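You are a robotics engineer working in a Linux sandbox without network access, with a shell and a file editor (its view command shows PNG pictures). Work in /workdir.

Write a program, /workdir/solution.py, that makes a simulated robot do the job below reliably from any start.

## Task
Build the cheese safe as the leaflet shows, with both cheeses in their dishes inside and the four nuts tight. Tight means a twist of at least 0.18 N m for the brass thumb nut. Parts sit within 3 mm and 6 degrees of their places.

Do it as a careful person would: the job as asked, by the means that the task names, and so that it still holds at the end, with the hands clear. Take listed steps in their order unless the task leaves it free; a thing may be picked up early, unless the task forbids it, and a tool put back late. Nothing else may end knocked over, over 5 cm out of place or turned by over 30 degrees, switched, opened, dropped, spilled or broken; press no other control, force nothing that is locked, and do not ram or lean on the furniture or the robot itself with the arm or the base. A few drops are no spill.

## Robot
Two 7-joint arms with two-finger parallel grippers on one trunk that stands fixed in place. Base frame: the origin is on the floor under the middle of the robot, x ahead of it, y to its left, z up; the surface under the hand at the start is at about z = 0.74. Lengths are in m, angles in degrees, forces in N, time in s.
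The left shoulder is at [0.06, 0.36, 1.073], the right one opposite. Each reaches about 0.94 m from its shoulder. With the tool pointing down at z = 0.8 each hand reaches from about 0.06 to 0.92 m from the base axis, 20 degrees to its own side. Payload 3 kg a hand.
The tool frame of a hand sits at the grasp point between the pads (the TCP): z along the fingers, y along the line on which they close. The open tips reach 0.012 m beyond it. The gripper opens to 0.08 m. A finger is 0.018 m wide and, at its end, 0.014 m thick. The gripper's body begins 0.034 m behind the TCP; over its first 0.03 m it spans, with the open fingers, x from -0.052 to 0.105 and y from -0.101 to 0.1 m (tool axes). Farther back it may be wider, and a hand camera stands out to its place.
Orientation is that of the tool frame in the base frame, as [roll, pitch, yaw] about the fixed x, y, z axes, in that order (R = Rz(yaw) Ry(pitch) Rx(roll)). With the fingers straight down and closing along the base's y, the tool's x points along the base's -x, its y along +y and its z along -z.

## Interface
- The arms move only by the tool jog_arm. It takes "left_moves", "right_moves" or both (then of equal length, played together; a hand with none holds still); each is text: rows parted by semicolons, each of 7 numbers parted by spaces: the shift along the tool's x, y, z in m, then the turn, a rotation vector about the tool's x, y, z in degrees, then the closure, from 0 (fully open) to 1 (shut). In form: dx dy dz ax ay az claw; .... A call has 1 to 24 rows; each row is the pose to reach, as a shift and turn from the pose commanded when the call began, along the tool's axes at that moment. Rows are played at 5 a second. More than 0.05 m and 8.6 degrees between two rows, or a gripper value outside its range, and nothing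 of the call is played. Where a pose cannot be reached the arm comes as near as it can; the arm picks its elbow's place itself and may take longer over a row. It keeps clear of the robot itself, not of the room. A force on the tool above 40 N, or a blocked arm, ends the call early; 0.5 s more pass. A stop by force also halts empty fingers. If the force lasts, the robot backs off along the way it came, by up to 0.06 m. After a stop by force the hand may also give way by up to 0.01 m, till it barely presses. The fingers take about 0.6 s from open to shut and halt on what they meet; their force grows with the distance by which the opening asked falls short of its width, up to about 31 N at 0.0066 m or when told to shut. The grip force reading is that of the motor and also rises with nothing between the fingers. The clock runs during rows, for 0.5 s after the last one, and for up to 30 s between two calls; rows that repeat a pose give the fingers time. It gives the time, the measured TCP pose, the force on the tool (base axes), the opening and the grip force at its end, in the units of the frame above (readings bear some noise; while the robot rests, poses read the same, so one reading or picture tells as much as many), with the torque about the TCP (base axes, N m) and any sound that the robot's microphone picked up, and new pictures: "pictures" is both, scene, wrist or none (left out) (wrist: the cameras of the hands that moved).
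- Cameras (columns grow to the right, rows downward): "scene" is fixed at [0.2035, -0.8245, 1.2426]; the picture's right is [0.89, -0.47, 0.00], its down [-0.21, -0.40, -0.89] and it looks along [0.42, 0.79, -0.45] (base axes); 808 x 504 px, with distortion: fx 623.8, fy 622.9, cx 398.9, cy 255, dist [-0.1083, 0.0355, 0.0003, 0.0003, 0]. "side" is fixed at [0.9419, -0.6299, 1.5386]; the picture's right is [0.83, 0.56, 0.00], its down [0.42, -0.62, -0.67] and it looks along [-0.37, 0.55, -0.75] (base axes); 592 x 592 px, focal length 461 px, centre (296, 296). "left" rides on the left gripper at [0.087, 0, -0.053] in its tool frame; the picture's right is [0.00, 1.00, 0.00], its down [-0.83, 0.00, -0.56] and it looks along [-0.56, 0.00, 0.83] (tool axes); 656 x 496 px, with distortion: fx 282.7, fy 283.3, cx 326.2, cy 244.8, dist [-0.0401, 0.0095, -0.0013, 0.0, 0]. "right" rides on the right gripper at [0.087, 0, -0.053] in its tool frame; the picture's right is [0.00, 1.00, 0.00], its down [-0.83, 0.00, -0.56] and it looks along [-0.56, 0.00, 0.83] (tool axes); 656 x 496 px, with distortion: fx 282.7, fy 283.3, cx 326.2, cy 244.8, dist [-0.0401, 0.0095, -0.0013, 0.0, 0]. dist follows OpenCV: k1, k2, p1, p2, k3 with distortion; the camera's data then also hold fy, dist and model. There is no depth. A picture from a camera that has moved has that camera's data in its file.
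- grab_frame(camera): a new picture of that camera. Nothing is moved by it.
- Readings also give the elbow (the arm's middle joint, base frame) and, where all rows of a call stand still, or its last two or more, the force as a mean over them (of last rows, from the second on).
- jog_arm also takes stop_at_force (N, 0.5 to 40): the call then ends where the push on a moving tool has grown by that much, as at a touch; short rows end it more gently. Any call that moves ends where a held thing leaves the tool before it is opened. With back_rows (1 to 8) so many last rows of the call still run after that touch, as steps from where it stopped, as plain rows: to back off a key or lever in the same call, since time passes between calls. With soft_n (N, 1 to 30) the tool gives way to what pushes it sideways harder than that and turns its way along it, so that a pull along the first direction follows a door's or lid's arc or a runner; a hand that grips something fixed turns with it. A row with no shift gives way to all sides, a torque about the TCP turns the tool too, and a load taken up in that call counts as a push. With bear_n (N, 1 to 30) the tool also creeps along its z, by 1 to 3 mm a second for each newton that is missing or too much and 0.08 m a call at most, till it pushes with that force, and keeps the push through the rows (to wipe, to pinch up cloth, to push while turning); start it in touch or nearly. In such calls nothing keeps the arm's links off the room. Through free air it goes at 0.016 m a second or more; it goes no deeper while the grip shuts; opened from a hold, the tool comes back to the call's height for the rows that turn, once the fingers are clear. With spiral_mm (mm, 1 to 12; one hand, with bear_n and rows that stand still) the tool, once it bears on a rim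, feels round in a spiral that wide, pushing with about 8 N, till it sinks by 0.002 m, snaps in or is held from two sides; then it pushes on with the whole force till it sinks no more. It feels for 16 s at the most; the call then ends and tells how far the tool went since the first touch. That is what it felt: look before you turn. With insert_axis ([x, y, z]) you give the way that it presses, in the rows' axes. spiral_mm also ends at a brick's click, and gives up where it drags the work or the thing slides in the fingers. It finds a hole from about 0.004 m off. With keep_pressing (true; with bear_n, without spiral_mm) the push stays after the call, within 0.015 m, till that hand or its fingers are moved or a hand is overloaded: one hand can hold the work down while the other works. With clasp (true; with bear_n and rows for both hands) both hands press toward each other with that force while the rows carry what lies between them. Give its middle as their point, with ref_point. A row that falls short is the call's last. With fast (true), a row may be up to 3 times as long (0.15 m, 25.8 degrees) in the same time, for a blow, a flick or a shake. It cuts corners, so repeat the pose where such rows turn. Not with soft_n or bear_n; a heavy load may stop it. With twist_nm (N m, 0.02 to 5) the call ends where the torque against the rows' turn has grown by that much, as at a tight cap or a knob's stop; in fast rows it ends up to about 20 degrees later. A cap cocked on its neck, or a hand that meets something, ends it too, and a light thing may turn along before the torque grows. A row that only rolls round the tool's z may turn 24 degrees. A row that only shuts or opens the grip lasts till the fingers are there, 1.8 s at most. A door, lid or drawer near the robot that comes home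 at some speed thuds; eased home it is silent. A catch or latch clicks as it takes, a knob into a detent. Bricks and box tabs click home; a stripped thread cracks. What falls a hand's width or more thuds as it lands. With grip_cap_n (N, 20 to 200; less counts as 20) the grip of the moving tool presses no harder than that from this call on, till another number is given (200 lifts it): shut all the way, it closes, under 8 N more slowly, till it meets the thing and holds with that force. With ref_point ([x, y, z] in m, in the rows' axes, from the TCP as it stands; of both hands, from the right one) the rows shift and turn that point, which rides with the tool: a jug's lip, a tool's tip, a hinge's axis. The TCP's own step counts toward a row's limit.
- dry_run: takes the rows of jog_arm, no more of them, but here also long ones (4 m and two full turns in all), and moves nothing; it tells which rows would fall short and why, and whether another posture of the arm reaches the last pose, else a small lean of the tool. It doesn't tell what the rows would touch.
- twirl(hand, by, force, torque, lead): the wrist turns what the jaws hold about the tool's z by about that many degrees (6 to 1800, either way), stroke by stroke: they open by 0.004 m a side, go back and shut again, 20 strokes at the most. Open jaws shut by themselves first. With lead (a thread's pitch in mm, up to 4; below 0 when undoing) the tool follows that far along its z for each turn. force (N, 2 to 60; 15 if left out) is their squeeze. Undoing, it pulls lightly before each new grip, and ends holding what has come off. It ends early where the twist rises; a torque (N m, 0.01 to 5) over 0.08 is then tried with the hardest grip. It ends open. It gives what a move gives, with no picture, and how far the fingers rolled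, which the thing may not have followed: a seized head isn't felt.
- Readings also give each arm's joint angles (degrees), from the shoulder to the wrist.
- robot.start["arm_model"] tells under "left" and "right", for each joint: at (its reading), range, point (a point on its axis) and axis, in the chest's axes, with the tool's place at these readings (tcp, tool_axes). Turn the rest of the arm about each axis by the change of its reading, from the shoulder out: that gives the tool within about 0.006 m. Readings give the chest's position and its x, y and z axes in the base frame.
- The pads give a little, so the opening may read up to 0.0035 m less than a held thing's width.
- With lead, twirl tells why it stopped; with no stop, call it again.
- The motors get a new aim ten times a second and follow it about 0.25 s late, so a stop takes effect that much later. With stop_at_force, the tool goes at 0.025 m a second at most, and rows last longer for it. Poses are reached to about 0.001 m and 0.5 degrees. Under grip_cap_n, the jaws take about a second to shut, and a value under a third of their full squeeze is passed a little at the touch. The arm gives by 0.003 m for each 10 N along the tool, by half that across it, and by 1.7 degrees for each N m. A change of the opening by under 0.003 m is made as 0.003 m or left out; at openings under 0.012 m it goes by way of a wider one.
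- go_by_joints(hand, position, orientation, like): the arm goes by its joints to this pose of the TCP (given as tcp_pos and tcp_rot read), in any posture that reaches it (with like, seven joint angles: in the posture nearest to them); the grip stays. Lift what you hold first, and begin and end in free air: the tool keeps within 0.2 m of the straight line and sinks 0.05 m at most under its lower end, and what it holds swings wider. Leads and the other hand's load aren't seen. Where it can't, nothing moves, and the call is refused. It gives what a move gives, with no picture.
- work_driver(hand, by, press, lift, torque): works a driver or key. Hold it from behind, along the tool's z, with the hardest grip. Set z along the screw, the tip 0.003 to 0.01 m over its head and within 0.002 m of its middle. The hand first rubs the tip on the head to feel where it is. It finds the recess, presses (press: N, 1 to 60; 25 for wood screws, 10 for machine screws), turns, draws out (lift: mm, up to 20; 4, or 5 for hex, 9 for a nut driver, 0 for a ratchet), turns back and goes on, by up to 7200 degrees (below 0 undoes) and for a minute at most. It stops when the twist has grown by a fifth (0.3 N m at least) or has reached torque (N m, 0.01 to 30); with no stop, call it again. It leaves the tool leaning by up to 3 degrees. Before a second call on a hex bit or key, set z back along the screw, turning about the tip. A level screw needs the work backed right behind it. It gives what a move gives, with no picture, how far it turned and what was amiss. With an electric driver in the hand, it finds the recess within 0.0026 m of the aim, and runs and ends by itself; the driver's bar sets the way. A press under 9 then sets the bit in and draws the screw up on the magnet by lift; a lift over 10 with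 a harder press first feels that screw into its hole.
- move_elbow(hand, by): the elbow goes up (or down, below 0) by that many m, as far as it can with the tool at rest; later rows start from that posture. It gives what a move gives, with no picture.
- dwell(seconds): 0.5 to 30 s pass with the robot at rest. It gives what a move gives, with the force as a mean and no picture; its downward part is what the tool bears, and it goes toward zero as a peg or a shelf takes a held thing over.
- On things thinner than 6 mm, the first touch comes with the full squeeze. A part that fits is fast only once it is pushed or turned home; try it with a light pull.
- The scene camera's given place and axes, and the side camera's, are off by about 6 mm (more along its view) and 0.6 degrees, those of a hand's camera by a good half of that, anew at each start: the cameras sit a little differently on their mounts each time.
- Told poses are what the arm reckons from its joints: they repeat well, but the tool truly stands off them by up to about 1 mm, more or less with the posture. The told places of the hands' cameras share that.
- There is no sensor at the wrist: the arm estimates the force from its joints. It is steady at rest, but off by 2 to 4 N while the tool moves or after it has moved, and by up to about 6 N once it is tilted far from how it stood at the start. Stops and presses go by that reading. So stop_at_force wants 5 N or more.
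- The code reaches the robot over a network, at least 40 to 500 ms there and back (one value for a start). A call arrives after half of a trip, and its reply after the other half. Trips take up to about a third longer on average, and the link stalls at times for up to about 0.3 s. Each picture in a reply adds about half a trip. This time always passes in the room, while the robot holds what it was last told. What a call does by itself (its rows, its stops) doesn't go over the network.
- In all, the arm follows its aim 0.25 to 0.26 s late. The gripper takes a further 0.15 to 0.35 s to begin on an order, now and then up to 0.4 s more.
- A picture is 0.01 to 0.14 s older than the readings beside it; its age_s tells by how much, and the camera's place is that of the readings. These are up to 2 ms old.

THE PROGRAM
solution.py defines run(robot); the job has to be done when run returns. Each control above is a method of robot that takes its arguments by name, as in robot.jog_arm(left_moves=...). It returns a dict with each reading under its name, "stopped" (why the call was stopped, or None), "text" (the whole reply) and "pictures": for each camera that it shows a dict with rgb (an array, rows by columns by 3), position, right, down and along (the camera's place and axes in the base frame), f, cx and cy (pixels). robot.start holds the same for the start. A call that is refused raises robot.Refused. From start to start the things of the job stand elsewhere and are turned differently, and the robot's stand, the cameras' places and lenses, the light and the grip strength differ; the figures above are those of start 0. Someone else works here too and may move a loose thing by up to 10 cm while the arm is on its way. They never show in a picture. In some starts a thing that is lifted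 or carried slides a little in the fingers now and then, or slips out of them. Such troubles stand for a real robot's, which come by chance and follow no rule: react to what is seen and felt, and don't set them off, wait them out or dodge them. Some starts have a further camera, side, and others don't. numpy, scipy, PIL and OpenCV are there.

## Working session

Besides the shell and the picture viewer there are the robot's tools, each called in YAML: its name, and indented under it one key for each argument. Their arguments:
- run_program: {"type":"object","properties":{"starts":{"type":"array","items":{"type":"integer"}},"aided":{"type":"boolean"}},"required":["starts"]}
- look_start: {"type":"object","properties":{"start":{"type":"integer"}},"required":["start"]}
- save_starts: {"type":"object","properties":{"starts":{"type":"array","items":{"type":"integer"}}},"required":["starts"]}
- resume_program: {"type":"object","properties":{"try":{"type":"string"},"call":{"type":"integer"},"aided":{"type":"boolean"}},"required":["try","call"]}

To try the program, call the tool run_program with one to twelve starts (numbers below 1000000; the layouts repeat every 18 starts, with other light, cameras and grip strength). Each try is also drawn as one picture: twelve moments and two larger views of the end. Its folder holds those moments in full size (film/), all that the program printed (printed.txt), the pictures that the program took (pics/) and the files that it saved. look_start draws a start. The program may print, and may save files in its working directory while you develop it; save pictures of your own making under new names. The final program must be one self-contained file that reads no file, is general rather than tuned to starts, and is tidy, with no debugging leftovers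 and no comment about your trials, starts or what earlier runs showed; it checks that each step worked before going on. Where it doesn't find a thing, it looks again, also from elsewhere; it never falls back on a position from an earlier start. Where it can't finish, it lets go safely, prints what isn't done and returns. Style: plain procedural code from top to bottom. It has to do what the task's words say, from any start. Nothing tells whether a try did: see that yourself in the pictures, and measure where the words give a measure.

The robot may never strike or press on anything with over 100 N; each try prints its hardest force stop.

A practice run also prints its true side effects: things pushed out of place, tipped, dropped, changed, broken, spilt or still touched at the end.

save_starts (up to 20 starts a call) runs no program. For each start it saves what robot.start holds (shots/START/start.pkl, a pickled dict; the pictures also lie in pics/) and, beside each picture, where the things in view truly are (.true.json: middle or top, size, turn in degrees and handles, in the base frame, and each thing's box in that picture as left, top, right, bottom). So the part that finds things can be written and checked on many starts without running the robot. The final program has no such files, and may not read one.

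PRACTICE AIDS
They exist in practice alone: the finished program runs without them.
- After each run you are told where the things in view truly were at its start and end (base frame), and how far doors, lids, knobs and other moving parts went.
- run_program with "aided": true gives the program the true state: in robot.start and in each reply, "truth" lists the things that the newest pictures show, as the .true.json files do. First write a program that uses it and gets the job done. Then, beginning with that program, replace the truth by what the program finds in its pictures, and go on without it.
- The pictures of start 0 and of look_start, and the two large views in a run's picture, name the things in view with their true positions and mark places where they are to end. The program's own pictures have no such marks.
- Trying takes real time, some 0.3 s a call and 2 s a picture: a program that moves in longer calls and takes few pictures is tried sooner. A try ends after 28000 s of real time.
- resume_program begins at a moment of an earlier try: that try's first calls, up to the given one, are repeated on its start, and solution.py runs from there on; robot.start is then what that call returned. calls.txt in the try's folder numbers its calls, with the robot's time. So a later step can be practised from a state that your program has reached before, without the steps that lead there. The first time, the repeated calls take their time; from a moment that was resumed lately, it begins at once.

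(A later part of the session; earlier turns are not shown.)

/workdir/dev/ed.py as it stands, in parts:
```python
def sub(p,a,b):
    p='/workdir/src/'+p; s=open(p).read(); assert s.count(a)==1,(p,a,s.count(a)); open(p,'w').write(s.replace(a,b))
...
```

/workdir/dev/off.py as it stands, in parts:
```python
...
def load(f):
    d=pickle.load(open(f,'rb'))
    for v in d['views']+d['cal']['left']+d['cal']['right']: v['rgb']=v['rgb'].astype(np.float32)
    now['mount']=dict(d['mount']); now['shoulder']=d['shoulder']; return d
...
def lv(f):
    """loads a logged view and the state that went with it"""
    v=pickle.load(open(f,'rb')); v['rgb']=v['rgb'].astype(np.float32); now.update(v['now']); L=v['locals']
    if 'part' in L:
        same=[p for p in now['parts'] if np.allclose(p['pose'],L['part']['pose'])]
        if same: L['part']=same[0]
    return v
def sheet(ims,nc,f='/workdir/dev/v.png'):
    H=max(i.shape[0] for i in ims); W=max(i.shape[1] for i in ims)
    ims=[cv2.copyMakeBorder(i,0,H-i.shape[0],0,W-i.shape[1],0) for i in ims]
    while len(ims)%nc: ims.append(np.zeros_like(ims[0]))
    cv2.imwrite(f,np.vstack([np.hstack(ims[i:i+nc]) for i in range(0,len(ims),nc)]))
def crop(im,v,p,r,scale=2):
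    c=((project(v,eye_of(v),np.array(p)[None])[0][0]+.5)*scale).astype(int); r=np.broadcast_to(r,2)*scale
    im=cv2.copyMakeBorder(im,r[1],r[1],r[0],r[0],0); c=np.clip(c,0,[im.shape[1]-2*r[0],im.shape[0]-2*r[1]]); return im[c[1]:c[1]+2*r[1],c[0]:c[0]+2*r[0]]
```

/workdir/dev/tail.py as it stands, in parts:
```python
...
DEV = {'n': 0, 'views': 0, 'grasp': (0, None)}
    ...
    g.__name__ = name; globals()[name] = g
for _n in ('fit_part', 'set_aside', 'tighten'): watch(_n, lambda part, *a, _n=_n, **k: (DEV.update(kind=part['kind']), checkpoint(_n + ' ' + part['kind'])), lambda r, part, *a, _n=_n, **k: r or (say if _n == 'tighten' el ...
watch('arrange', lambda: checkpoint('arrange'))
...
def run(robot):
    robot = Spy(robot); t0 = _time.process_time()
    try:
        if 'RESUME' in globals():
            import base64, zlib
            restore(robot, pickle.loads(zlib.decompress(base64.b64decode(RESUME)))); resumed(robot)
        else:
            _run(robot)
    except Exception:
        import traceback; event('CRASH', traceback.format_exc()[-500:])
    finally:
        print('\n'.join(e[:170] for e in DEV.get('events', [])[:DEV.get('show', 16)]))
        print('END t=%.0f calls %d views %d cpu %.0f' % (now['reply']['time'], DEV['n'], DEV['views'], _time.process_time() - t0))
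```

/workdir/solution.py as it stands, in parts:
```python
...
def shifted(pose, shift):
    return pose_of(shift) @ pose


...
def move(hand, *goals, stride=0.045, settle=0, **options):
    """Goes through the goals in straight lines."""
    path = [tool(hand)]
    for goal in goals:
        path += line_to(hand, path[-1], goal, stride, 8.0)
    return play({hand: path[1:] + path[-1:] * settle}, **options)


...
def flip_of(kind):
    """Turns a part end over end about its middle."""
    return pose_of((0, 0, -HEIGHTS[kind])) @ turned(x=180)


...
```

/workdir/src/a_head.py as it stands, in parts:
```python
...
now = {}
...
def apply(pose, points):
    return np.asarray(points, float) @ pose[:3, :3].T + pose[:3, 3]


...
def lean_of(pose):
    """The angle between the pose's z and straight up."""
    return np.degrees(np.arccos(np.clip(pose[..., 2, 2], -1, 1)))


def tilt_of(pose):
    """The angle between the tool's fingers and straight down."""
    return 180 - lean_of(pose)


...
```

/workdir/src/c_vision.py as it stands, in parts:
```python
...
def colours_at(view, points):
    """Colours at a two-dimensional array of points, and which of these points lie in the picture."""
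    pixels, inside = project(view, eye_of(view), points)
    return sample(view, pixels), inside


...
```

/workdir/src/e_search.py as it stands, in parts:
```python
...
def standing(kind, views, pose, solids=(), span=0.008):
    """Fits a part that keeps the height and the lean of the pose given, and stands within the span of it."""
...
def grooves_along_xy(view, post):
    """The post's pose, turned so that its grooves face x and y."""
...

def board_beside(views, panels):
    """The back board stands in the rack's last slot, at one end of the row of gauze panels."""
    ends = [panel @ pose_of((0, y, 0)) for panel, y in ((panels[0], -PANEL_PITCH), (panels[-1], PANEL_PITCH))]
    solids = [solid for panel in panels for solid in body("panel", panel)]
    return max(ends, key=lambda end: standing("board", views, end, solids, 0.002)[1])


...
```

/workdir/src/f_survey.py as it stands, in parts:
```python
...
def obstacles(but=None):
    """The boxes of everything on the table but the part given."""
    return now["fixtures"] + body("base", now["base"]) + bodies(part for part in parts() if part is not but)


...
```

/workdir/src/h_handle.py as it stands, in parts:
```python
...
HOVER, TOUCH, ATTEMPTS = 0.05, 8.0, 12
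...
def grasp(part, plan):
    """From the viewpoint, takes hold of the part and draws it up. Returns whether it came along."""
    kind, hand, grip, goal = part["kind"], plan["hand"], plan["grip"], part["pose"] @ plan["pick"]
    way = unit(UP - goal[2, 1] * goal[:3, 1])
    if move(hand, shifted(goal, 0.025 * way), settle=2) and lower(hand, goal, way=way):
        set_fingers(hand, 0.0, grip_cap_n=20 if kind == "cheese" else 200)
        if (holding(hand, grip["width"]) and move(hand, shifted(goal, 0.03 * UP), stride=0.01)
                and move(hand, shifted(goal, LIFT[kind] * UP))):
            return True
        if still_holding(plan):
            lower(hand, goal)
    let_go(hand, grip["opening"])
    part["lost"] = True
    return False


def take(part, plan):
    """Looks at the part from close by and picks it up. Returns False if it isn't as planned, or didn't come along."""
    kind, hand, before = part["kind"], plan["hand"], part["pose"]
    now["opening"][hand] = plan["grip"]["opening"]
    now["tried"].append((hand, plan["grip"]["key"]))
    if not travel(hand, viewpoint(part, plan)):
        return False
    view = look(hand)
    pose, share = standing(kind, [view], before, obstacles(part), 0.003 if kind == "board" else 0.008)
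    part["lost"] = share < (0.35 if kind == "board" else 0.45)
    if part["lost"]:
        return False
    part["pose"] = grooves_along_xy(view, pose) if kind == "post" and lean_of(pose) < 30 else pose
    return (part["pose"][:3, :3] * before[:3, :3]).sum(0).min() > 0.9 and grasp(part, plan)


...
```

resume_program:
  try: "024_start214"
  call: 219
  aided: true

```text
start 214: the program ran to its end; ended at 640 s after 54 calls; force stops 0; side effects: none; picture: runs/026_start214/film.png
truly, at the start (base frame, m): cheese safe base middle [0.44, -0.086, 0.813], turned 4.0 degrees; corner post middle [0.481, 0.314, 0.802], turned -122.0 degrees; corner post middle [0.451, 0.265, 0.802], turned -122.0 degrees; corner post middle [0.42, 0.215, 0.802], turned -32.0 degrees; corner post middle [0.389, 0.166, 0.802], turned 58.0 degrees; gauze panel middle [0.629, 0.103, 0.798], turned -61.0 degrees; gauze panel middle [0.671, 0.126, 0.798], turned -61.0 degrees; gauze panel middle [0.714, 0.149, 0.798], turned -61.0 degrees; back board middle [0.756, 0.172, 0.798], turned -61.0 degrees; small cured cheese middle [0.441, -0.513, 0.759], turned -139.0 degrees; small cured cheese middle [0.487, -0.404, 0.759], turned -53.0 degrees; cheese safe roof middle [0.714, -0.316, 0.758], turned -88.0 degrees; brass thumb nut middle [0.535, -0.25, 0.748], turned -60.0 degrees; brass thumb nut middle [0.621, -0.483, 0.748], turned 91.0 degrees; brass thumb nut middle [0.583, -0.097, 0.748], turned -93.0 degrees; brass thumb nut middle [0.805, -0.047, 0.748], turned 102.0 degrees
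truly, at the end (base frame, m): cheese safe base middle [0.44, -0.086, 0.813], turned 4.0 degrees; corner post middle [0.481, 0.314, 0.802], turned -122.0 degrees; corner post middle [0.74, -0.51, 0.79], turned -53.0 degrees; corner post middle [0.353, -0.01, 0.812], turned -86.0 degrees; corner post middle [0.528, -0.162, 0.812], turned 94.0 degrees; gauze panel middle [0.629, 0.103, 0.798], turned -61.0 degrees; gauze panel middle [0.671, 0.126, 0.798], turned -61.0 degrees; gauze panel middle [0.714, 0.149, 0.798], turned -61.0 degrees; back board middle [0.756, 0.172, 0.798], turned -61.0 degrees; small cured cheese middle [0.488, -0.404, 0.759], turned -125.0 degrees; small cured cheese middle [0.488, -0.404, 0.797], turned -55.0 degrees; cheese safe roof middle [0.714, -0.316, 0.758], turned -88.0 degrees; brass thumb nut middle [0.535, -0.25, 0.748], turned -60.0 degrees; brass thumb nut middle [0.621, -0.483, 0.748], turned 91.0 degrees; brass thumb nut middle [0.705, -0.182, 0.748], turned -113.0 degrees; brass thumb nut middle [0.805, -0.047, 0.748], turned 102.0 degrees
[220] find_again post [ 710.2 -151.1  751.4]
[227]   -> True [ 681.3 -111.1  750.9] lean 90 [([0.681, -0.11, 0.752], 90)]
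[227] ease post lean 90 -> 90 cost 4.9
[242] find_again post [ 739.9 -464.9  751.4]
[251]   -> True [ 719.9 -511.1  751.7] lean 90 [([0.72, -0.511, 0.752], 90)]
[251] ease post lean 90 -> 0 cost 8.8
END t=639 calls 274 views 13 cpu 2
```

```bash
cd /workdir; ls runs/026_start214/v*.pkl; tail -12 runs/026_start214/log.txt | cut -c1-200; cat > dev/z1.py <<'E'
exec(open('/workdir/dev/off.py').read())
fs=sorted(glob.glob('runs/026_start214/v*.pkl'))
ims=[]
for f in fs[-3:]:
    v=lv(f); print(f,v['caller'])
    p=now['parts'][-1]['pose']
    im=cv2.resize((255*(np.clip(v['rgb'][:,:,::-1],0,255)/255.)**0.75).astype(np.uint8),None,fx=5,fy=5,interpolation=cv2.INTER_CUBIC)
    ims.append(crop(im,v,p[:3,3],60,5))
sheet(ims,3)
E
python3 dev/z1.py
```

```text
runs/026_start214/v222.pkl
runs/026_start214/v224.pkl
runs/026_start214/v227.pkl
runs/026_start214/v229.pkl
runs/026_start214/v236.pkl
runs/026_start214/v244.pkl
runs/026_start214/v246.pkl
runs/026_start214/v251.pkl
runs/026_start214/v253.pkl
runs/026_start214/v260.pkl
runs/026_start214/v270.pkl
runs/026_start214/v272.pkl
runs/026_start214/v274.pkl
[242] CHECKPOINT find_again t=566
[248] STRAIGHTEN right [ 23.  26. -41.  90.  18.  71.  62.] [-5. 21. -6. 90.  2. 69. 71.]
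[251]   best_fit 0.82
[251] EVENT   -> True [ 719.9 -511.1  751.7] lean 90 [([0.72, -0.511, 0.752], 90)]
[251] EVENT ease post lean 90 -> 0 cost 8.8
[251]   plan post right 90 55 (90, 12) 8.8 tool tilt 35 -> 55 target [ 740. -510.  840.] lean 0
[253]    fit standing/<lambda> share 0.72 d [-0.1  0.3  0. ] rot [0. 0. 0.] at [ 740.1 -465.1  751.6]
[258] set_down post
[260]    fit <genexpr>/<lambda> share 0.85 d [0.2 0.1 0.7] rot [-0.4 -0.   0.4] at [ 735.2 -512.8  962.4]
[260]    fit <genexpr>/<lambda> share 0.85 d [ 0.   0.1 -0.2] rot [-0.4  0.1  0.4] at [ 735.3 -512.7  962.4]
[260]   in_hand post err [0.4 0.7 0.6] slid [-0.2 -0.2  0.1] tilt 180 fitted 0.5
[267]   set_down True [-0.1 -0.4 29. ]
runs/026_start214/v270.pkl resumed
runs/026_start214/v272.pkl resumed
runs/026_start214/v274.pkl resumed
```

View /workdir/dev/v.png

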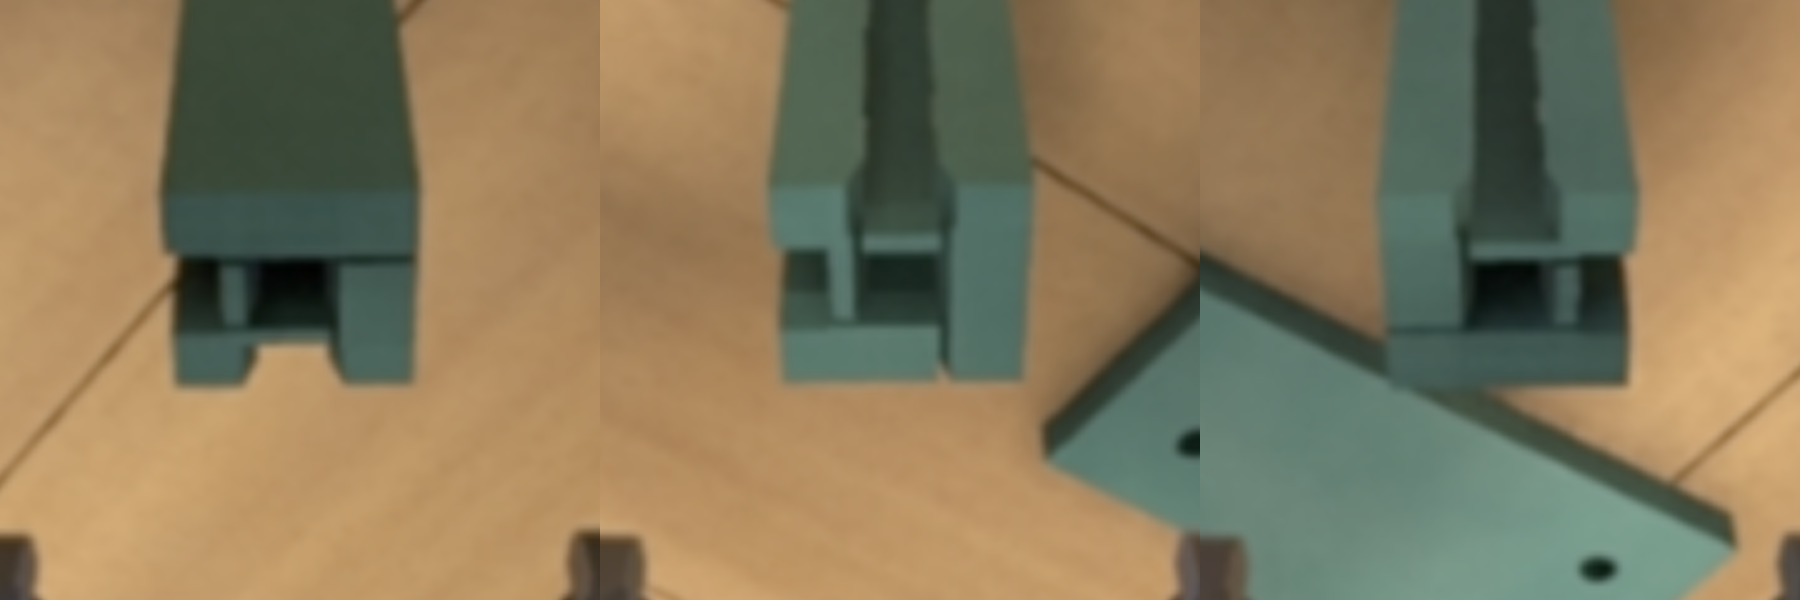

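```bash
cd /workdir; cat > dev/z1.py <<'E'
exec(open('/workdir/dev/off.py').read())
ims=[]
for f in sorted(glob.glob('runs/023_start303/v*.pkl')):
    v=lv(f)
    if v['caller']=='take' and v['locals']['kind']=='post':
        p=v['locals']['part']['pose']; print(f)
        im=cv2.resize((255*(np.clip(v['rgb'][:,:,::-1],0,255)/255.)**0.75).astype(np.uint8),None,fx=4,fy=4,interpolation=cv2.INTER_CUBIC)
        ims.append(crop(im,v,p[:3,3],55,4))
sheet(ims[:4],4)
E
python3 dev/z1.py
```

```text
runs/023_start303/v066.pkl
runs/023_start303/v082.pkl
runs/023_start303/v084.pkl
runs/023_start303/v100.pkl
runs/023_start303/v102.pkl
runs/023_start303/v118.pkl
runs/023_start303/v120.pkl
```

View /workdir/dev/v.png

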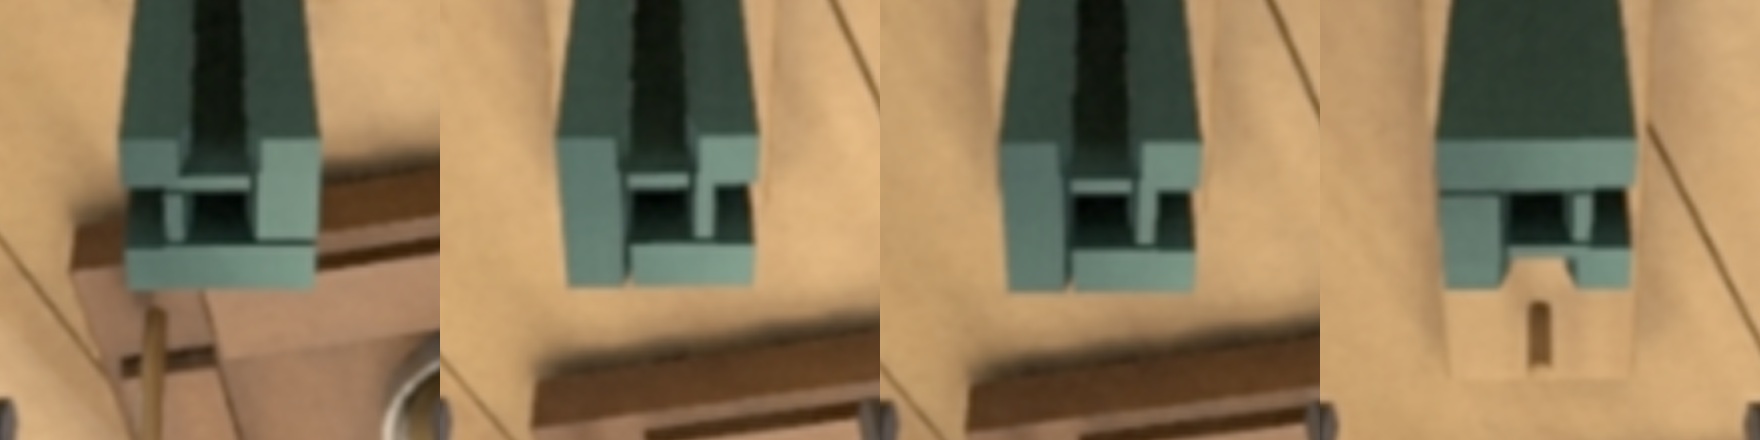

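```bash
cd /workdir; cat > dev/z2.py <<'E'
exec(open('/workdir/dev/off.py').read())
def seam(view, post):
    lines = np.array([[(x, y, 0) for y in np.linspace(-0.011, -0.006, 8)] for x in np.linspace(-0.0075, -0.001, 27)])
    out=[]
    for spots in (lines, lines[..., [1, 0, 2]]):
        light = np.log(colours_at(view, apply(post, spots))[0] + 10).mean((1, 2))
        out.append((np.minimum(light[:-12], light[12:]) - light[6:-6]).max())
    return out
res=[]
fs=sorted(glob.glob('runs/02[1-3]_start*/v*.pkl'))+sorted(glob.glob('runs/026*/v27*.pkl'))
for f in fs:
    v=pickle.load(open(f,'rb'))
    if not (v['caller'] in('take','resumed') and (v['caller']=='resumed' or v['locals'].get('kind')=='post')): continue
    v=lv(f); part=v['locals']['part']
    if lean_of(part['pose'])>30: continue
    pose,share=standing('post',[v],part['pose'],obstacles(part),0.008)
    pose=grooves_along_xy(v,pose); s=seam(v,pose); res.append(s[0]-s[1])
    if s[0]-s[1]<0.08: print(f,'%.2f'%share,np.round(s,3),'tilt %.0f'%tilt_of(v['tool']))
print(len(res),np.quantile(res,[0,.05,.25,.5,.9]))
E
python3 dev/z2.py
```

```text
runs/021_start215/v252.pkl 0.08 [ 0.061 -0.   ] tilt 0
runs/026_start214/v270.pkl 0.78 [0.004 0.526] tilt 0
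runs/026_start214/v272.pkl 0.90 [0.006 0.342] tilt 0
runs/026_start214/v274.pkl 0.75 [0.    0.221] tilt 0
105 [-0.5213  0.1591  0.2841  0.375   0.6461]
```

```bash
cd /workdir; cat dev/ed.py; python3 - <<'E'
exec(open('dev/ed.py').read())
sub('src/e_search.py','''def board_beside(''','''def right_way_up(view, post):
    """The post's pose, flipped if it stands on its head. The seam beside its bore runs along y on top, along x below."""
    lines = np.array([[(x, y, 0) for y in np.linspace(-0.011, -0.006, 8)] for x in np.linspace(-0.0075, -0.001, 27)])
    lights = (np.log(colours_at(view, apply(post, spots))[0] + 10).mean((1, 2)) for spots in (lines, lines[..., [1, 0, 2]]))
    along_y, along_x = ((np.minimum(light[:-12], light[12:]) - light[6:-6]).max() for light in lights)
    return post @ flip_of("post") if along_x > along_y + 0.05 else post


def board_beside(''')
sub('src/h_handle.py','''grooves_along_xy(view, pose) if kind == "post" and lean_of(pose) < 30 else pose''','''right_way_up(view, grooves_along_xy(view, pose)) if kind == "post" and lean_of(pose) < 30 else pose''')
sub('src/h_handle.py','''move(hand, shifted(goal, 0.025 * way), settle=2) and''','''move(hand, shifted(goal, 0.025 * way), settle=2, stop_at_force=2 * TOUCH) and''')
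E
cat > dev/drop_half.py <<'E'
def DROP(kind, n):
    key = id(DEV.get('part')); seen = DEV.setdefault('dropped', set())
    if key in seen or DEV.get('stage') != 'fit_part': return None
    seen.add(key)
    return RNG.uniform(1, 6) if RNG.random() < RATE.get(kind, 0) else None
RATE = dict(cheese=0.4, post=0.4, board=0.6, panel=0.6, roof=0.6, nut=0.4)
DEV['show'] = 0
E
python3 - <<'E'
exec(open('/workdir/dev/ed.py').read())
sub('/workdir/dev/tail.py',"DEV.update(kind=part['kind']), checkpoint","DEV.update(kind=part['kind'], part=part, stage=_n), checkpoint")
E
dev/build.sh dev dev/notwirl.py dev/dropper.py dev/drop_half.py; grep -n "def tighten" solution.py
```

```text
def sub(p,a,b):
    p='/workdir/src/'+p; s=open(p).read(); assert s.count(a)==1,(p,a,s.count(a)); open(p,'w').write(s.replace(a,b))
def cut(p,a,b,new):
    """replaces from the start of a up to (not including) b; b None = to the end"""
    p='/workdir/src/'+p; s=open(p).read(); i=s.index(a); j=len(s) if b is None else s.index(b,i+1); open(p,'w').write(s[:i]+new+s[j:])
2063 solution.py
1656:def tighten(nut):
2025:def tighten(nut): return TrueTraceback (most recent call last):
  File "<stdin>", line 2, in <module>
  File "<string>", line 2, in sub
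FileNotFoundError: [Errno 2] No such file or directory: '/workdir/src/src/e_search.py'
Traceback (most recent call last):
  File "<stdin>", line 2, in <module>
  File "<string>", line 2, in sub
FileNotFoundError: [Errno 2] No such file or directory: '/workdir/src//workdir/dev/tail.py'
```

```bash
cd /workdir; python3 - <<'E'
exec(open('dev/ed.py').read())
sub('e_search.py','''def board_beside(''','''def right_way_up(view, post):
    """The post's pose, flipped if it stands on its head. The seam beside its bore runs along y on top, along x below."""
    lines = np.array([[(x, y, 0) for y in np.linspace(-0.011, -0.006, 8)] for x in np.linspace(-0.0075, -0.001, 27)])
    lights = (np.log(colours_at(view, apply(post, spots))[0] + 10).mean((1, 2)) for spots in (lines, lines[..., [1, 0, 2]]))
    along_y, along_x = ((np.minimum(light[:-12], light[12:]) - light[6:-6]).max() for light in lights)
    return post @ flip_of("post") if along_x > along_y + 0.05 else post


def board_beside(''')
sub('h_handle.py','''grooves_along_xy(view, pose) if kind == "post" and lean_of(pose) < 30 else pose''','''right_way_up(view, grooves_along_xy(view, pose)) if kind == "post" and lean_of(pose) < 30 else pose''')
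sub('h_handle.py','''move(hand, shifted(goal, 0.025 * way), settle=2) and''','''move(hand, shifted(goal, 0.025 * way), settle=2, stop_at_force=2 * TOUCH) and''')
sub('../dev/tail.py',"DEV.update(kind=part['kind']), checkpoint","DEV.update(kind=part['kind'], part=part, stage=_n), checkpoint")
sub('../dev/tail.py',"print('\\n'.join(e[:170] for e in DEV.get('events', [])[:DEV.get('show', 16)]))","open('events.txt', 'w').write('\\n'.join(DEV.get('events', [])) + '\\n'); print('\\n'.join(e[:170] for e in DEV.get('events', [])[:DEV.get('show', 16)]))")
E
dev/build.sh dev dev/notwirl.py dev/dropper.py dev/drop_half.py; df -h /workdir | tail -1; du -sh runs
```

```text
2071 solution.py
/dev/vda        252G  7.8G   74G  10% /
6.2G	runs
```

run_program:
  starts: [400,401,402,403,404,405]
  aided: true

```text
start 400: the program ran to its end; ended at 736 s after 328 calls; force stops 0; side effects: none; picture: runs/027_start400/film.png
truly, at the start (base frame, m): cheese safe base middle [0.743, 0.067, 0.813], turned -4.0 degrees; corner post middle [0.537, 0.359, 0.802], turned -76.0 degrees; corner post middle [0.551, 0.303, 0.802], turned -76.0 degrees; corner post middle [0.565, 0.246, 0.802], turned 14.0 degrees; corner post middle [0.579, 0.19, 0.802], turned 104.0 degrees; gauze panel middle [0.686, 0.313, 0.798], turned -92.0 degrees; gauze panel middle [0.734, 0.311, 0.798], turned -92.0 degrees; gauze panel middle [0.782, 0.31, 0.798], turned -92.0 degrees; back board middle [0.83, 0.308, 0.798], turned -92.0 degrees; small cured cheese middle [0.624, -0.17, 0.759], turned -178.0 degrees; small cured cheese middle [0.524, -0.373, 0.759], turned 129.0 degrees; cheese safe roof middle [0.894, -0.409, 0.758], turned 91.0 degrees; brass thumb nut middle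 [0.466, -0.103, 0.748], turned -179.0 degrees; brass thumb nut middle [0.706, -0.158, 0.748], turned 22.0 degrees; brass thumb nut middle [0.816, -0.222, 0.748], turned 15.0 degrees; brass thumb nut middle [0.581, 0.039, 0.748], turned -139.0 degrees
truly, at the end (base frame, m): cheese safe base middle [0.625, -0.011, 0.813], turned -3.0 degrees; corner post middle [0.702, -0.098, 0.812], turned 86.0 degrees; corner post middle [0.548, 0.076, 0.812], turned -93.0 degrees; corner post middle [0.538, -0.088, 0.812], turned -3.0 degrees; corner post middle [0.712, 0.066, 0.812], turned 178.0 degrees; gauze panel middle [0.708, -0.015, 0.814], turned -94.0 degrees; gauze panel middle [0.641, -0.179, 0.758], turned 78.0 degrees; gauze panel middle [0.542, -0.006, 0.814], turned -93.0 degrees; back board middle [0.63, 0.071, 0.814], turned -3.0 degrees; small cured cheese middle [0.658, -0.013, 0.783], turned 179.0 degrees; small cured cheese middle [0.593, -0.009, 0.783], turned 80.0 degrees; cheese safe roof middle [0.894, -0.409, 0.758], turned 91.0 degrees; brass thumb nut middle [0.399, -0.09, 0.748], turned 105.0 degrees; brass thumb nut middle [0.7, -0.31, 0.748], turned -53.0 degrees; brass thumb nut middle [0.816, -0.222, 0.748], turned 15.0 degrees; brass thumb nut middle [0.4, 0.11, 0.748], turned -52.0 degrees
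Not done: gauze panels, roof, thumb nuts

END t=736 calls 328 views 69 cpu 81

start 401: the program ran to its end; ended at 677 s after 348 calls; force stops 0; side effects: none; picture: runs/027_start401/film.png
truly, at the start (base frame, m): cheese safe base middle [0.693, 0.042, 0.813], turned -13.0 degrees; corner post middle [0.411, 0.375, 0.802], turned -87.0 degrees; corner post middle [0.413, 0.317, 0.802], turned -87.0 degrees; corner post middle [0.416, 0.259, 0.802], turned 3.0 degrees; corner post middle [0.419, 0.201, 0.802], turned 93.0 degrees; gauze panel middle [0.651, 0.31, 0.798], turned -101.0 degrees; gauze panel middle [0.698, 0.301, 0.798], turned -101.0 degrees; gauze panel middle [0.745, 0.291, 0.798], turned -101.0 degrees; back board middle [0.792, 0.282, 0.798], turned -101.0 degrees; small cured cheese middle [0.397, -0.084, 0.759], turned -46.0 degrees; small cured cheese middle [0.61, -0.171, 0.759], turned 95.0 degrees; cheese safe roof middle [0.719, -0.373, 0.758], turned 145.0 degrees; brass thumb nut middle [0.522, -0.099, 0.748], turned 34.0 degrees; brass thumb nut middle [0.341, -0.369, 0.748], turned -80.0 degrees; brass thumb nut middle [0.731, -0.113, 0.748], turned -61.0 degrees; brass thumb nut middle [0.53, 0.187, 0.748], turned -129.0 degrees
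truly, at the end (base frame, m): cheese safe base middle [0.555, 0.062, 0.813], turned -13.0 degrees; corner post middle [0.616, -0.037, 0.812], turned 74.0 degrees; corner post middle [0.494, 0.161, 0.812], turned -103.0 degrees; corner post middle [0.456, 0.001, 0.812], turned -13.0 degrees; corner post middle [0.654, 0.123, 0.812], turned 169.0 degrees; gauze panel middle [0.536, -0.017, 0.814], turned -13.0 degrees; gauze panel middle [0.635, 0.043, 0.814], turned -103.0 degrees; gauze panel middle [0.476, 0.081, 0.814], turned -103.0 degrees; back board middle [0.574, 0.142, 0.814], turned -13.0 degrees; small cured cheese middle [0.587, 0.055, 0.783], turned -43.0 degrees; small cured cheese middle [0.523, 0.068, 0.783], turned -158.0 degrees; cheese safe roof middle [0.556, 0.061, 0.88], turned -13.0 degrees; brass thumb nut middle [0.653, 0.123, 0.886], turned 35.0 degrees; brass thumb nut middle [0.616, -0.037, 0.886], turned -46.0 degrees; brass thumb nut middle [0.456, 0.001, 0.886], turned -82.0 degrees; brass thumb nut middle [0.493, 0.16, 0.886], turned -171.0 degrees
The cheese safe is built.

END t=677 calls 348 views 71 cpu 46

start 402: the program ran to its end; ended at 484 s after 219 calls; force stops 0; side effects: none; picture: runs/027_start402/film.png
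truly, at the start (base frame, m): cheese safe base middle [0.724, 0.225, 0.813], turned -89.0 degrees; corner post middle [0.619, 0.592, 0.802], turned -95.0 degrees; corner post middle [0.614, 0.534, 0.802], turned -95.0 degrees; corner post middle [0.609, 0.477, 0.802], turned -5.0 degrees; corner post middle [0.604, 0.419, 0.802], turned 85.0 degrees; gauze panel middle [0.709, 0.492, 0.798], turned -101.0 degrees; gauze panel middle [0.756, 0.483, 0.798], turned -101.0 degrees; gauze panel middle [0.803, 0.473, 0.798], turned -101.0 degrees; back board middle [0.85, 0.464, 0.798], turned -101.0 degrees; small cured cheese middle [0.492, -0.275, 0.759], turned 16.0 degrees; small cured cheese middle [0.576, 0.067, 0.759], turned -141.0 degrees; cheese safe roof middle [0.76, -0.203, 0.758], turned -85.0 degrees; brass thumb nut middle [0.655, -0.39, 0.748], turned -24.0 degrees; brass thumb nut middle [0.615, -0.217, 0.748], turned -55.0 degrees; brass thumb nut middle [0.78, 0.088, 0.748], turned 140.0 degrees; brass thumb nut middle [0.752, 0.036, 0.748], turned -96.0 degrees
truly, at the end (base frame, m): 
Not done: back board, gauze panels, roof, thumb nuts

END t=484 calls 219 views 47 cpu 79

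start 403: the program ran to its end; ended at 637 s after 232 calls; force stops 0; side effects: none; picture: runs/027_start403/film.png
truly, at the start (base frame, m): cheese safe base middle [0.564, 0.104, 0.813], turned 172.0 degrees; corner post middle [0.432, 0.473, 0.802], turned -75.0 degrees; corner post middle [0.446, 0.417, 0.802], turned -75.0 degrees; corner post middle [0.461, 0.361, 0.802], turned 15.0 degrees; corner post middle [0.476, 0.305, 0.802], turned 105.0 degrees; gauze panel middle [0.597, 0.356, 0.798], turned -88.0 degrees; gauze panel middle [0.645, 0.357, 0.798], turned -88.0 degrees; gauze panel middle [0.693, 0.359, 0.798], turned -88.0 degrees; back board middle [0.741, 0.361, 0.798], turned -88.0 degrees; small cured cheese middle [0.624, -0.383, 0.759], turned -29.0 degrees; small cured cheese middle [0.37, -0.183, 0.759], turned -86.0 degrees; cheese safe roof middle [0.67, -0.197, 0.758], turned -81.0 degrees; brass thumb nut middle [0.451, -0.365, 0.748], turned -176.0 degrees; brass thumb nut middle [0.407, -0.264, 0.748], turned -87.0 degrees; brass thumb nut middle [0.475, -0.072, 0.748], turned 129.0 degrees; brass thumb nut middle [0.864, 0.29, 0.748], turned -99.0 degrees
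truly, at the end (base frame, m): cheese safe base middle [0.506, 0.103, 0.813], turned 170.0 degrees; corner post middle [0.601, 0.17, 0.812], turned 169.0 degrees; corner post middle [0.44, 0.198, 0.812], turned -100.0 degrees; corner post middle [0.41, 0.037, 0.812], turned -12.0 degrees; corner post middle [0.542, 0.158, 0.781], turned -101.0 degrees; gauze panel middle [0.597, 0.356, 0.798], turned -88.0 degrees; gauze panel middle [0.645, 0.357, 0.798], turned -88.0 degrees; gauze panel middle [0.693, 0.359, 0.798], turned -88.0 degrees; back board middle [0.741, 0.361, 0.798], turned -88.0 degrees; small cured cheese middle [0.539, 0.099, 0.783], turned -9.0 degrees; small cured cheese middle [0.477, 0.11, 0.783], turned -4.0 degrees; cheese safe roof middle [0.67, -0.197, 0.758], turned -81.0 degrees; brass thumb nut middle [0.451, -0.365, 0.748], turned -176.0 degrees; brass thumb nut middle [0.407, -0.264, 0.748], turned -87.0 degrees; brass thumb nut middle [0.475, -0.072, 0.748], turned 129.0 degrees; brass thumb nut middle [0.864, 0.29, 0.748], turned -99.0 degrees
Not done: corner posts, back board, gauze panels, roof, thumb nuts

END t=637 calls 232 views 47 cpu 75

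start 404: the program ran to its end; ended at 1380 s after 594 calls; force stops 0; side effects: none; picture: runs/027_start404/film.png
truly, at the start (base frame, m): cheese safe base middle [0.411, 0.037, 0.813], turned 110.0 degrees; corner post middle [0.442, 0.409, 0.802], turned -90.0 degrees; corner post middle [0.442, 0.351, 0.802], turned -90.0 degrees; corner post middle [0.441, 0.293, 0.802], turned 0.0 degrees; corner post middle [0.441, 0.235, 0.802], turned 90.0 degrees; gauze panel middle [0.633, 0.308, 0.798], turned -118.0 degrees; gauze panel middle [0.676, 0.286, 0.798], turned -118.0 degrees; gauze panel middle [0.718, 0.264, 0.798], turned -118.0 degrees; back board middle [0.761, 0.242, 0.798], turned -118.0 degrees; small cured cheese middle [0.684, 0.071, 0.759], turned -109.0 degrees; small cured cheese middle [0.467, -0.361, 0.759], turned 70.0 degrees; cheese safe roof middle [0.659, -0.282, 0.758], turned -100.0 degrees; brass thumb nut middle [0.64, -0.449, 0.748], turned 22.0 degrees; brass thumb nut middle [0.358, -0.157, 0.748], turned -41.0 degrees; brass thumb nut middle [0.728, -0.126, 0.748], turned -31.0 degrees; brass thumb nut middle [0.635, -0.027, 0.748], turned -93.0 degrees
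truly, at the end (base frame, m): cheese safe base middle [0.411, 0.038, 0.813], turned 110.0 degrees; corner post middle [0.459, 0.144, 0.812], turned -159.0 degrees; corner post middle [0.305, 0.086, 0.812], turned -70.0 degrees; corner post middle [0.363, -0.068, 0.812], turned 19.0 degrees; corner post middle [0.516, -0.011, 0.812], turned 111.0 degrees; gauze panel middle [0.382, 0.114, 0.814], turned -159.0 degrees; gauze panel middle [0.439, -0.04, 0.814], turned -160.0 degrees; gauze panel middle [0.334, 0.009, 0.814], turned -69.0 degrees; back board middle [0.488, 0.066, 0.814], turned -70.0 degrees; small cured cheese middle [0.423, 0.007, 0.783], turned 167.0 degrees; small cured cheese middle [0.4, 0.069, 0.783], turned 136.0 degrees; cheese safe roof middle [0.411, 0.037, 0.88], turned -70.0 degrees; brass thumb nut middle [0.363, -0.067, 0.886], turned 100.0 degrees; brass thumb nut middle [0.459, 0.143, 0.886], turned 24.0 degrees; brass thumb nut middle [0.516, -0.01, 0.886], turned 26.0 degrees; brass thumb nut middle [0.306, 0.086, 0.886], turned -98.0 degrees
The cheese safe is built.

END t=1380 calls 594 views 129 cpu 194

start 405: the program ran to its end; ended at 858 s after 330 calls; force stops 0; side effects: none; picture: runs/027_start405/film.png
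truly, at the start (base frame, m): cheese safe base middle [0.637, 0.106, 0.813], turned -75.0 degrees; corner post middle [0.424, 0.415, 0.802], turned -85.0 degrees; corner post middle [0.429, 0.357, 0.802], turned -85.0 degrees; corner post middle [0.434, 0.299, 0.802], turned 5.0 degrees; corner post middle [0.439, 0.241, 0.802], turned 95.0 degrees; gauze panel middle [0.636, 0.346, 0.798], turned -87.0 degrees; gauze panel middle [0.684, 0.349, 0.798], turned -87.0 degrees; gauze panel middle [0.732, 0.351, 0.798], turned -87.0 degrees; back board middle [0.78, 0.353, 0.798], turned -87.0 degrees; small cured cheese middle [0.443, 0.128, 0.759], turned -105.0 degrees; small cured cheese middle [0.689, -0.321, 0.759], turned 135.0 degrees; cheese safe roof middle [0.723, -0.147, 0.758], turned -91.0 degrees; brass thumb nut middle [0.423, -0.282, 0.748], turned -151.0 degrees; brass thumb nut middle [0.415, -0.017, 0.748], turned 33.0 degrees; brass thumb nut middle [0.797, 0.065, 0.748], turned -175.0 degrees; brass thumb nut middle [0.844, 0.358, 0.748], turned -55.0 degrees
truly, at the end (base frame, m): cheese safe base middle [0.558, 0.068, 0.813], turned -75.0 degrees; corner post middle [0.617, 0.168, 0.812], turned -165.0 degrees; corner post middle [0.458, 0.126, 0.812], turned -75.0 degrees; corner post middle [0.5, -0.033, 0.812], turned 15.0 degrees; corner post middle [0.658, 0.009, 0.812], turned 104.0 degrees; gauze panel middle [0.479, 0.046, 0.814], turned -75.0 degrees; gauze panel middle [0.7, 0.352, 0.776], turned -90.0 degrees; gauze panel middle [0.777, 0.353, 0.773], turned -87.0 degrees; back board middle [0.638, 0.088, 0.814], turned -76.0 degrees; small cured cheese middle [0.55, 0.101, 0.783], turned -30.0 degrees; small cured cheese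 middle [0.568, 0.034, 0.783], turned -166.0 degrees; cheese safe roof middle [0.723, -0.147, 0.758], turned -91.0 degrees; brass thumb nut middle [0.423, -0.282, 0.748], turned -151.0 degrees; brass thumb nut middle [0.38, -0.15, 0.748], turned 78.0 degrees; brass thumb nut middle [0.797, 0.065, 0.748], turned -175.0 degrees; brass thumb nut middle [0.844, 0.358, 0.748], turned -55.0 degrees
Not done: gauze panels, roof, thumb nuts

END t=858 calls 330 views 72 cpu 137
```

```bash
cd /workdir; for s in 400 402 403 405; do echo == $s; cut -c1-165 runs/027_start$s/events.txt; done
```

```text
== 400
[26] ease nut lean 0 -> 0 cost 4.0
[55] ease nut lean 0 -> 0 cost 4.3
[73] ease nut lean 0 -> 0 cost 5.4
[149] SLIP post 4.3s [array([566.9, 245.8, 977.8])]
[152] grasp failed post
[152] find_again post [566.9 245.5 852. ]
[159]   -> True [565.7 245.8 801.5] lean 0 [([0.566, 0.245, 0.802], 0)]
[221] SLIP board 5.8s [array([ 813.5,  282.7, 1020.2])]
[224] find_again board [ 813.5  282.7 1028.2]
[231]   -> True [833.7 308.2 797.5] lean 6 [([0.834, 0.308, 0.798], 6)]
[274] SLIP panel 7.2s [array([627.3, -22.9, 995.2])]
[277] find_again panel [ 627.3  -22.9 1003.2]
[291]   -> True [ 641.2 -178.4  757.5] lean 92 [([0.641, -0.179, 0.758], 89)]
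[291] ease panel lean 92 None
[291] fit_part panel FAILED
[300] SLIP panel 7.0s [array([ 680. ,  271.9, 1019.6])]
[303] find_again panel [ 680.   271.9 1027.6]
[310]   -> True [688.2 313.4 797.5] lean 0 [([0.688, 0.313, 0.798], 0)]
[327] ease panel lean 92 None
[327] fit_part panel FAILED
== 402
[26] ease cheese lean 0 -> 0 cost 1.5
[43] ease nut lean 0 -> 0 cost 5.4
[82] SLIP cheese 10.3s [array([ 512.4,  -69.9, 1020.3])]
[85] find_again cheese [ 512.1  -69.4 1034.2]
[94]   -> True [430.  -94.2 757.9] lean 1 [([0.43, -0.095, 0.759], 180)]
[135]   in_hand post err [-310.9  -83.3 -159.7] slid [310.   83.2 159.9] tilt 0 fitted 0.0
[207] SLIP board 6.4s [array([ 807.2,  428.8, 1021.2])]
[210] find_again board [ 807.3  428.9 1029.4]
[217]   -> True [810.7 483.  786.9] lean 80 [([0.85, 0.464, 0.798], 0)]
[217] ease board lean 80 None
[217] fit_part board FAILED
[217] ease board lean 80 None
[217] fit_part board FAILED
== 403
[67] SLIP cheese 8.0s [array([ 369.3, -183.3, 1019.3])]
[70] find_again cheese [ 369.3 -183.2 1033.3]
[79]   -> True [ 368.4 -186.8  758.3] lean 0 [([0.368, -0.187, 0.759], 0)]
[104] SLIP post 7.1s [array([ 507.4,  125.5, 1006.3])]
[107] find_again post [ 507.4  125.5 1011.3]
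[114]   -> True [541.2 158.1 777.9] lean 86 [([0.541, 0.158, 0.779], 86)]
[114] ease post lean 86 None
[114] fit_part post FAILED
[164]   insert post False [ 0.3 -0.2 30.5] [ 1.4 -0.7 -0.1]
[173]   insert post False [ 6.1 -5.4 30.1] [ 2.2 -1.   3.8]
[181] jog_arm STOPPED stopped in row 2 (left hand): it sank and bears again, or is held from two sides; the commanded pose is now the measured one
[185]   insert post False [ 1.2  3.1 29.5] [5.6 3.8 5.7]
[208]   insert post False [ 0.1 -0.3 29.1] [ 0.9 -0.8  1.1]
[216] jog_arm STOPPED stopped in row 2 (left hand): it sank and bears again, or is held from two sides; the commanded pose is now the measured one
[220] jog_arm STOPPED stopped in row 2 (left hand): it sank and bears again, or is held from two sides; the commanded pose is now the measured one
[220]   insert post False [-0.6 -2.7 -0.4] [ 1.9 -3.9 -0.2]
[231] ease post lean 86 None
[231] fit_part post FAILED
== 405
[26] ease cheese lean 0 -> 0 cost 2.2
[53] ease nut lean 0 -> 0 cost 4.7
[97] SLIP cheese 9.7s [array([557. ,  79. , 935.4])]
[100] find_again cheese [557.1  79.  949.4]
[116]   -> True [518.8 238.1 758.5] lean 1 [([0.519, 0.238, 0.759], 0)]
[142] SLIP post 5.1s [array([438.4, 241.2, 977.2])]
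[145] grasp failed post
[145] find_again post [438.4 241.1 852. ]
[152]   -> True [439.3 241.4 801.6] lean 0 [([0.439, 0.241, 0.802], 0)]
[230] SLIP board 4.8s [array([779.6, 353.1, 946.7])]
[233] grasp failed board
[233] find_again board [779.4 353.3 845. ]
[240]   -> True [780.4 354.1 796.5] lean 0 [([0.78, 0.354, 0.798], 0)]
[265] SLIP panel 5.0s [array([731.7, 351.2, 947. ])]
[268] grasp failed panel
[268] find_again panel [732.2 351.2 845. ]
[275]   -> True [777.5 353.2 773.1] lean 93 [([0.777, 0.353, 0.773], 90)]
[275] ease panel lean 93 None
[275] fit_part panel FAILED
[284] SLIP panel 7.4s [array([ 668.4,  310.5, 1020.7])]
[287] find_again panel [ 668.5  310.5 1028.8]
[294]   -> True [700.  351.7 775.8] lean 84 [([0.777, 0.353, 0.773], 90)]
[294] ease panel lean 84 None
[294] fit_part panel FAILED
[302] SLIP panel 5.2s [array([635.7, 346.8, 947.1])]
[305] grasp failed panel
[305] find_again panel [635.7 346.3 845. ]
[312]   -> True [635.9 345.5 797.8] lean 0 [([0.636, 0.345, 0.798], 0)]
[329] ease panel lean 93 None
[329] fit_part panel FAILED
[329] ease panel lean 84 None
[329] fit_part panel FAILED
```

```bash
cd /workdir; cat > dev/z3.py <<'E'
exec(open('/workdir/dev/off.py').read())
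ims=[]
for f in sys.argv[1:]:
    s,n=f.split(':'); g=[x for x in sorted(glob.glob('runs/%s/v*.pkl'%s)) if int(x[-7:-4])<=int(n)][-3:]
    for x in g:
        v=lv(x); ims.append(cv2.resize((255*(np.clip(v['rgb'][:,:,::-1],0,255)/255.)**0.75).astype(np.uint8),None,fx=.9,fy=.9,interpolation=cv2.INTER_AREA))
sheet(ims,3)
E
python3 dev/z3.py 027_start405:294 027_start400:291 027_start402:217 027_start403:114
```

```text
(no output)
```

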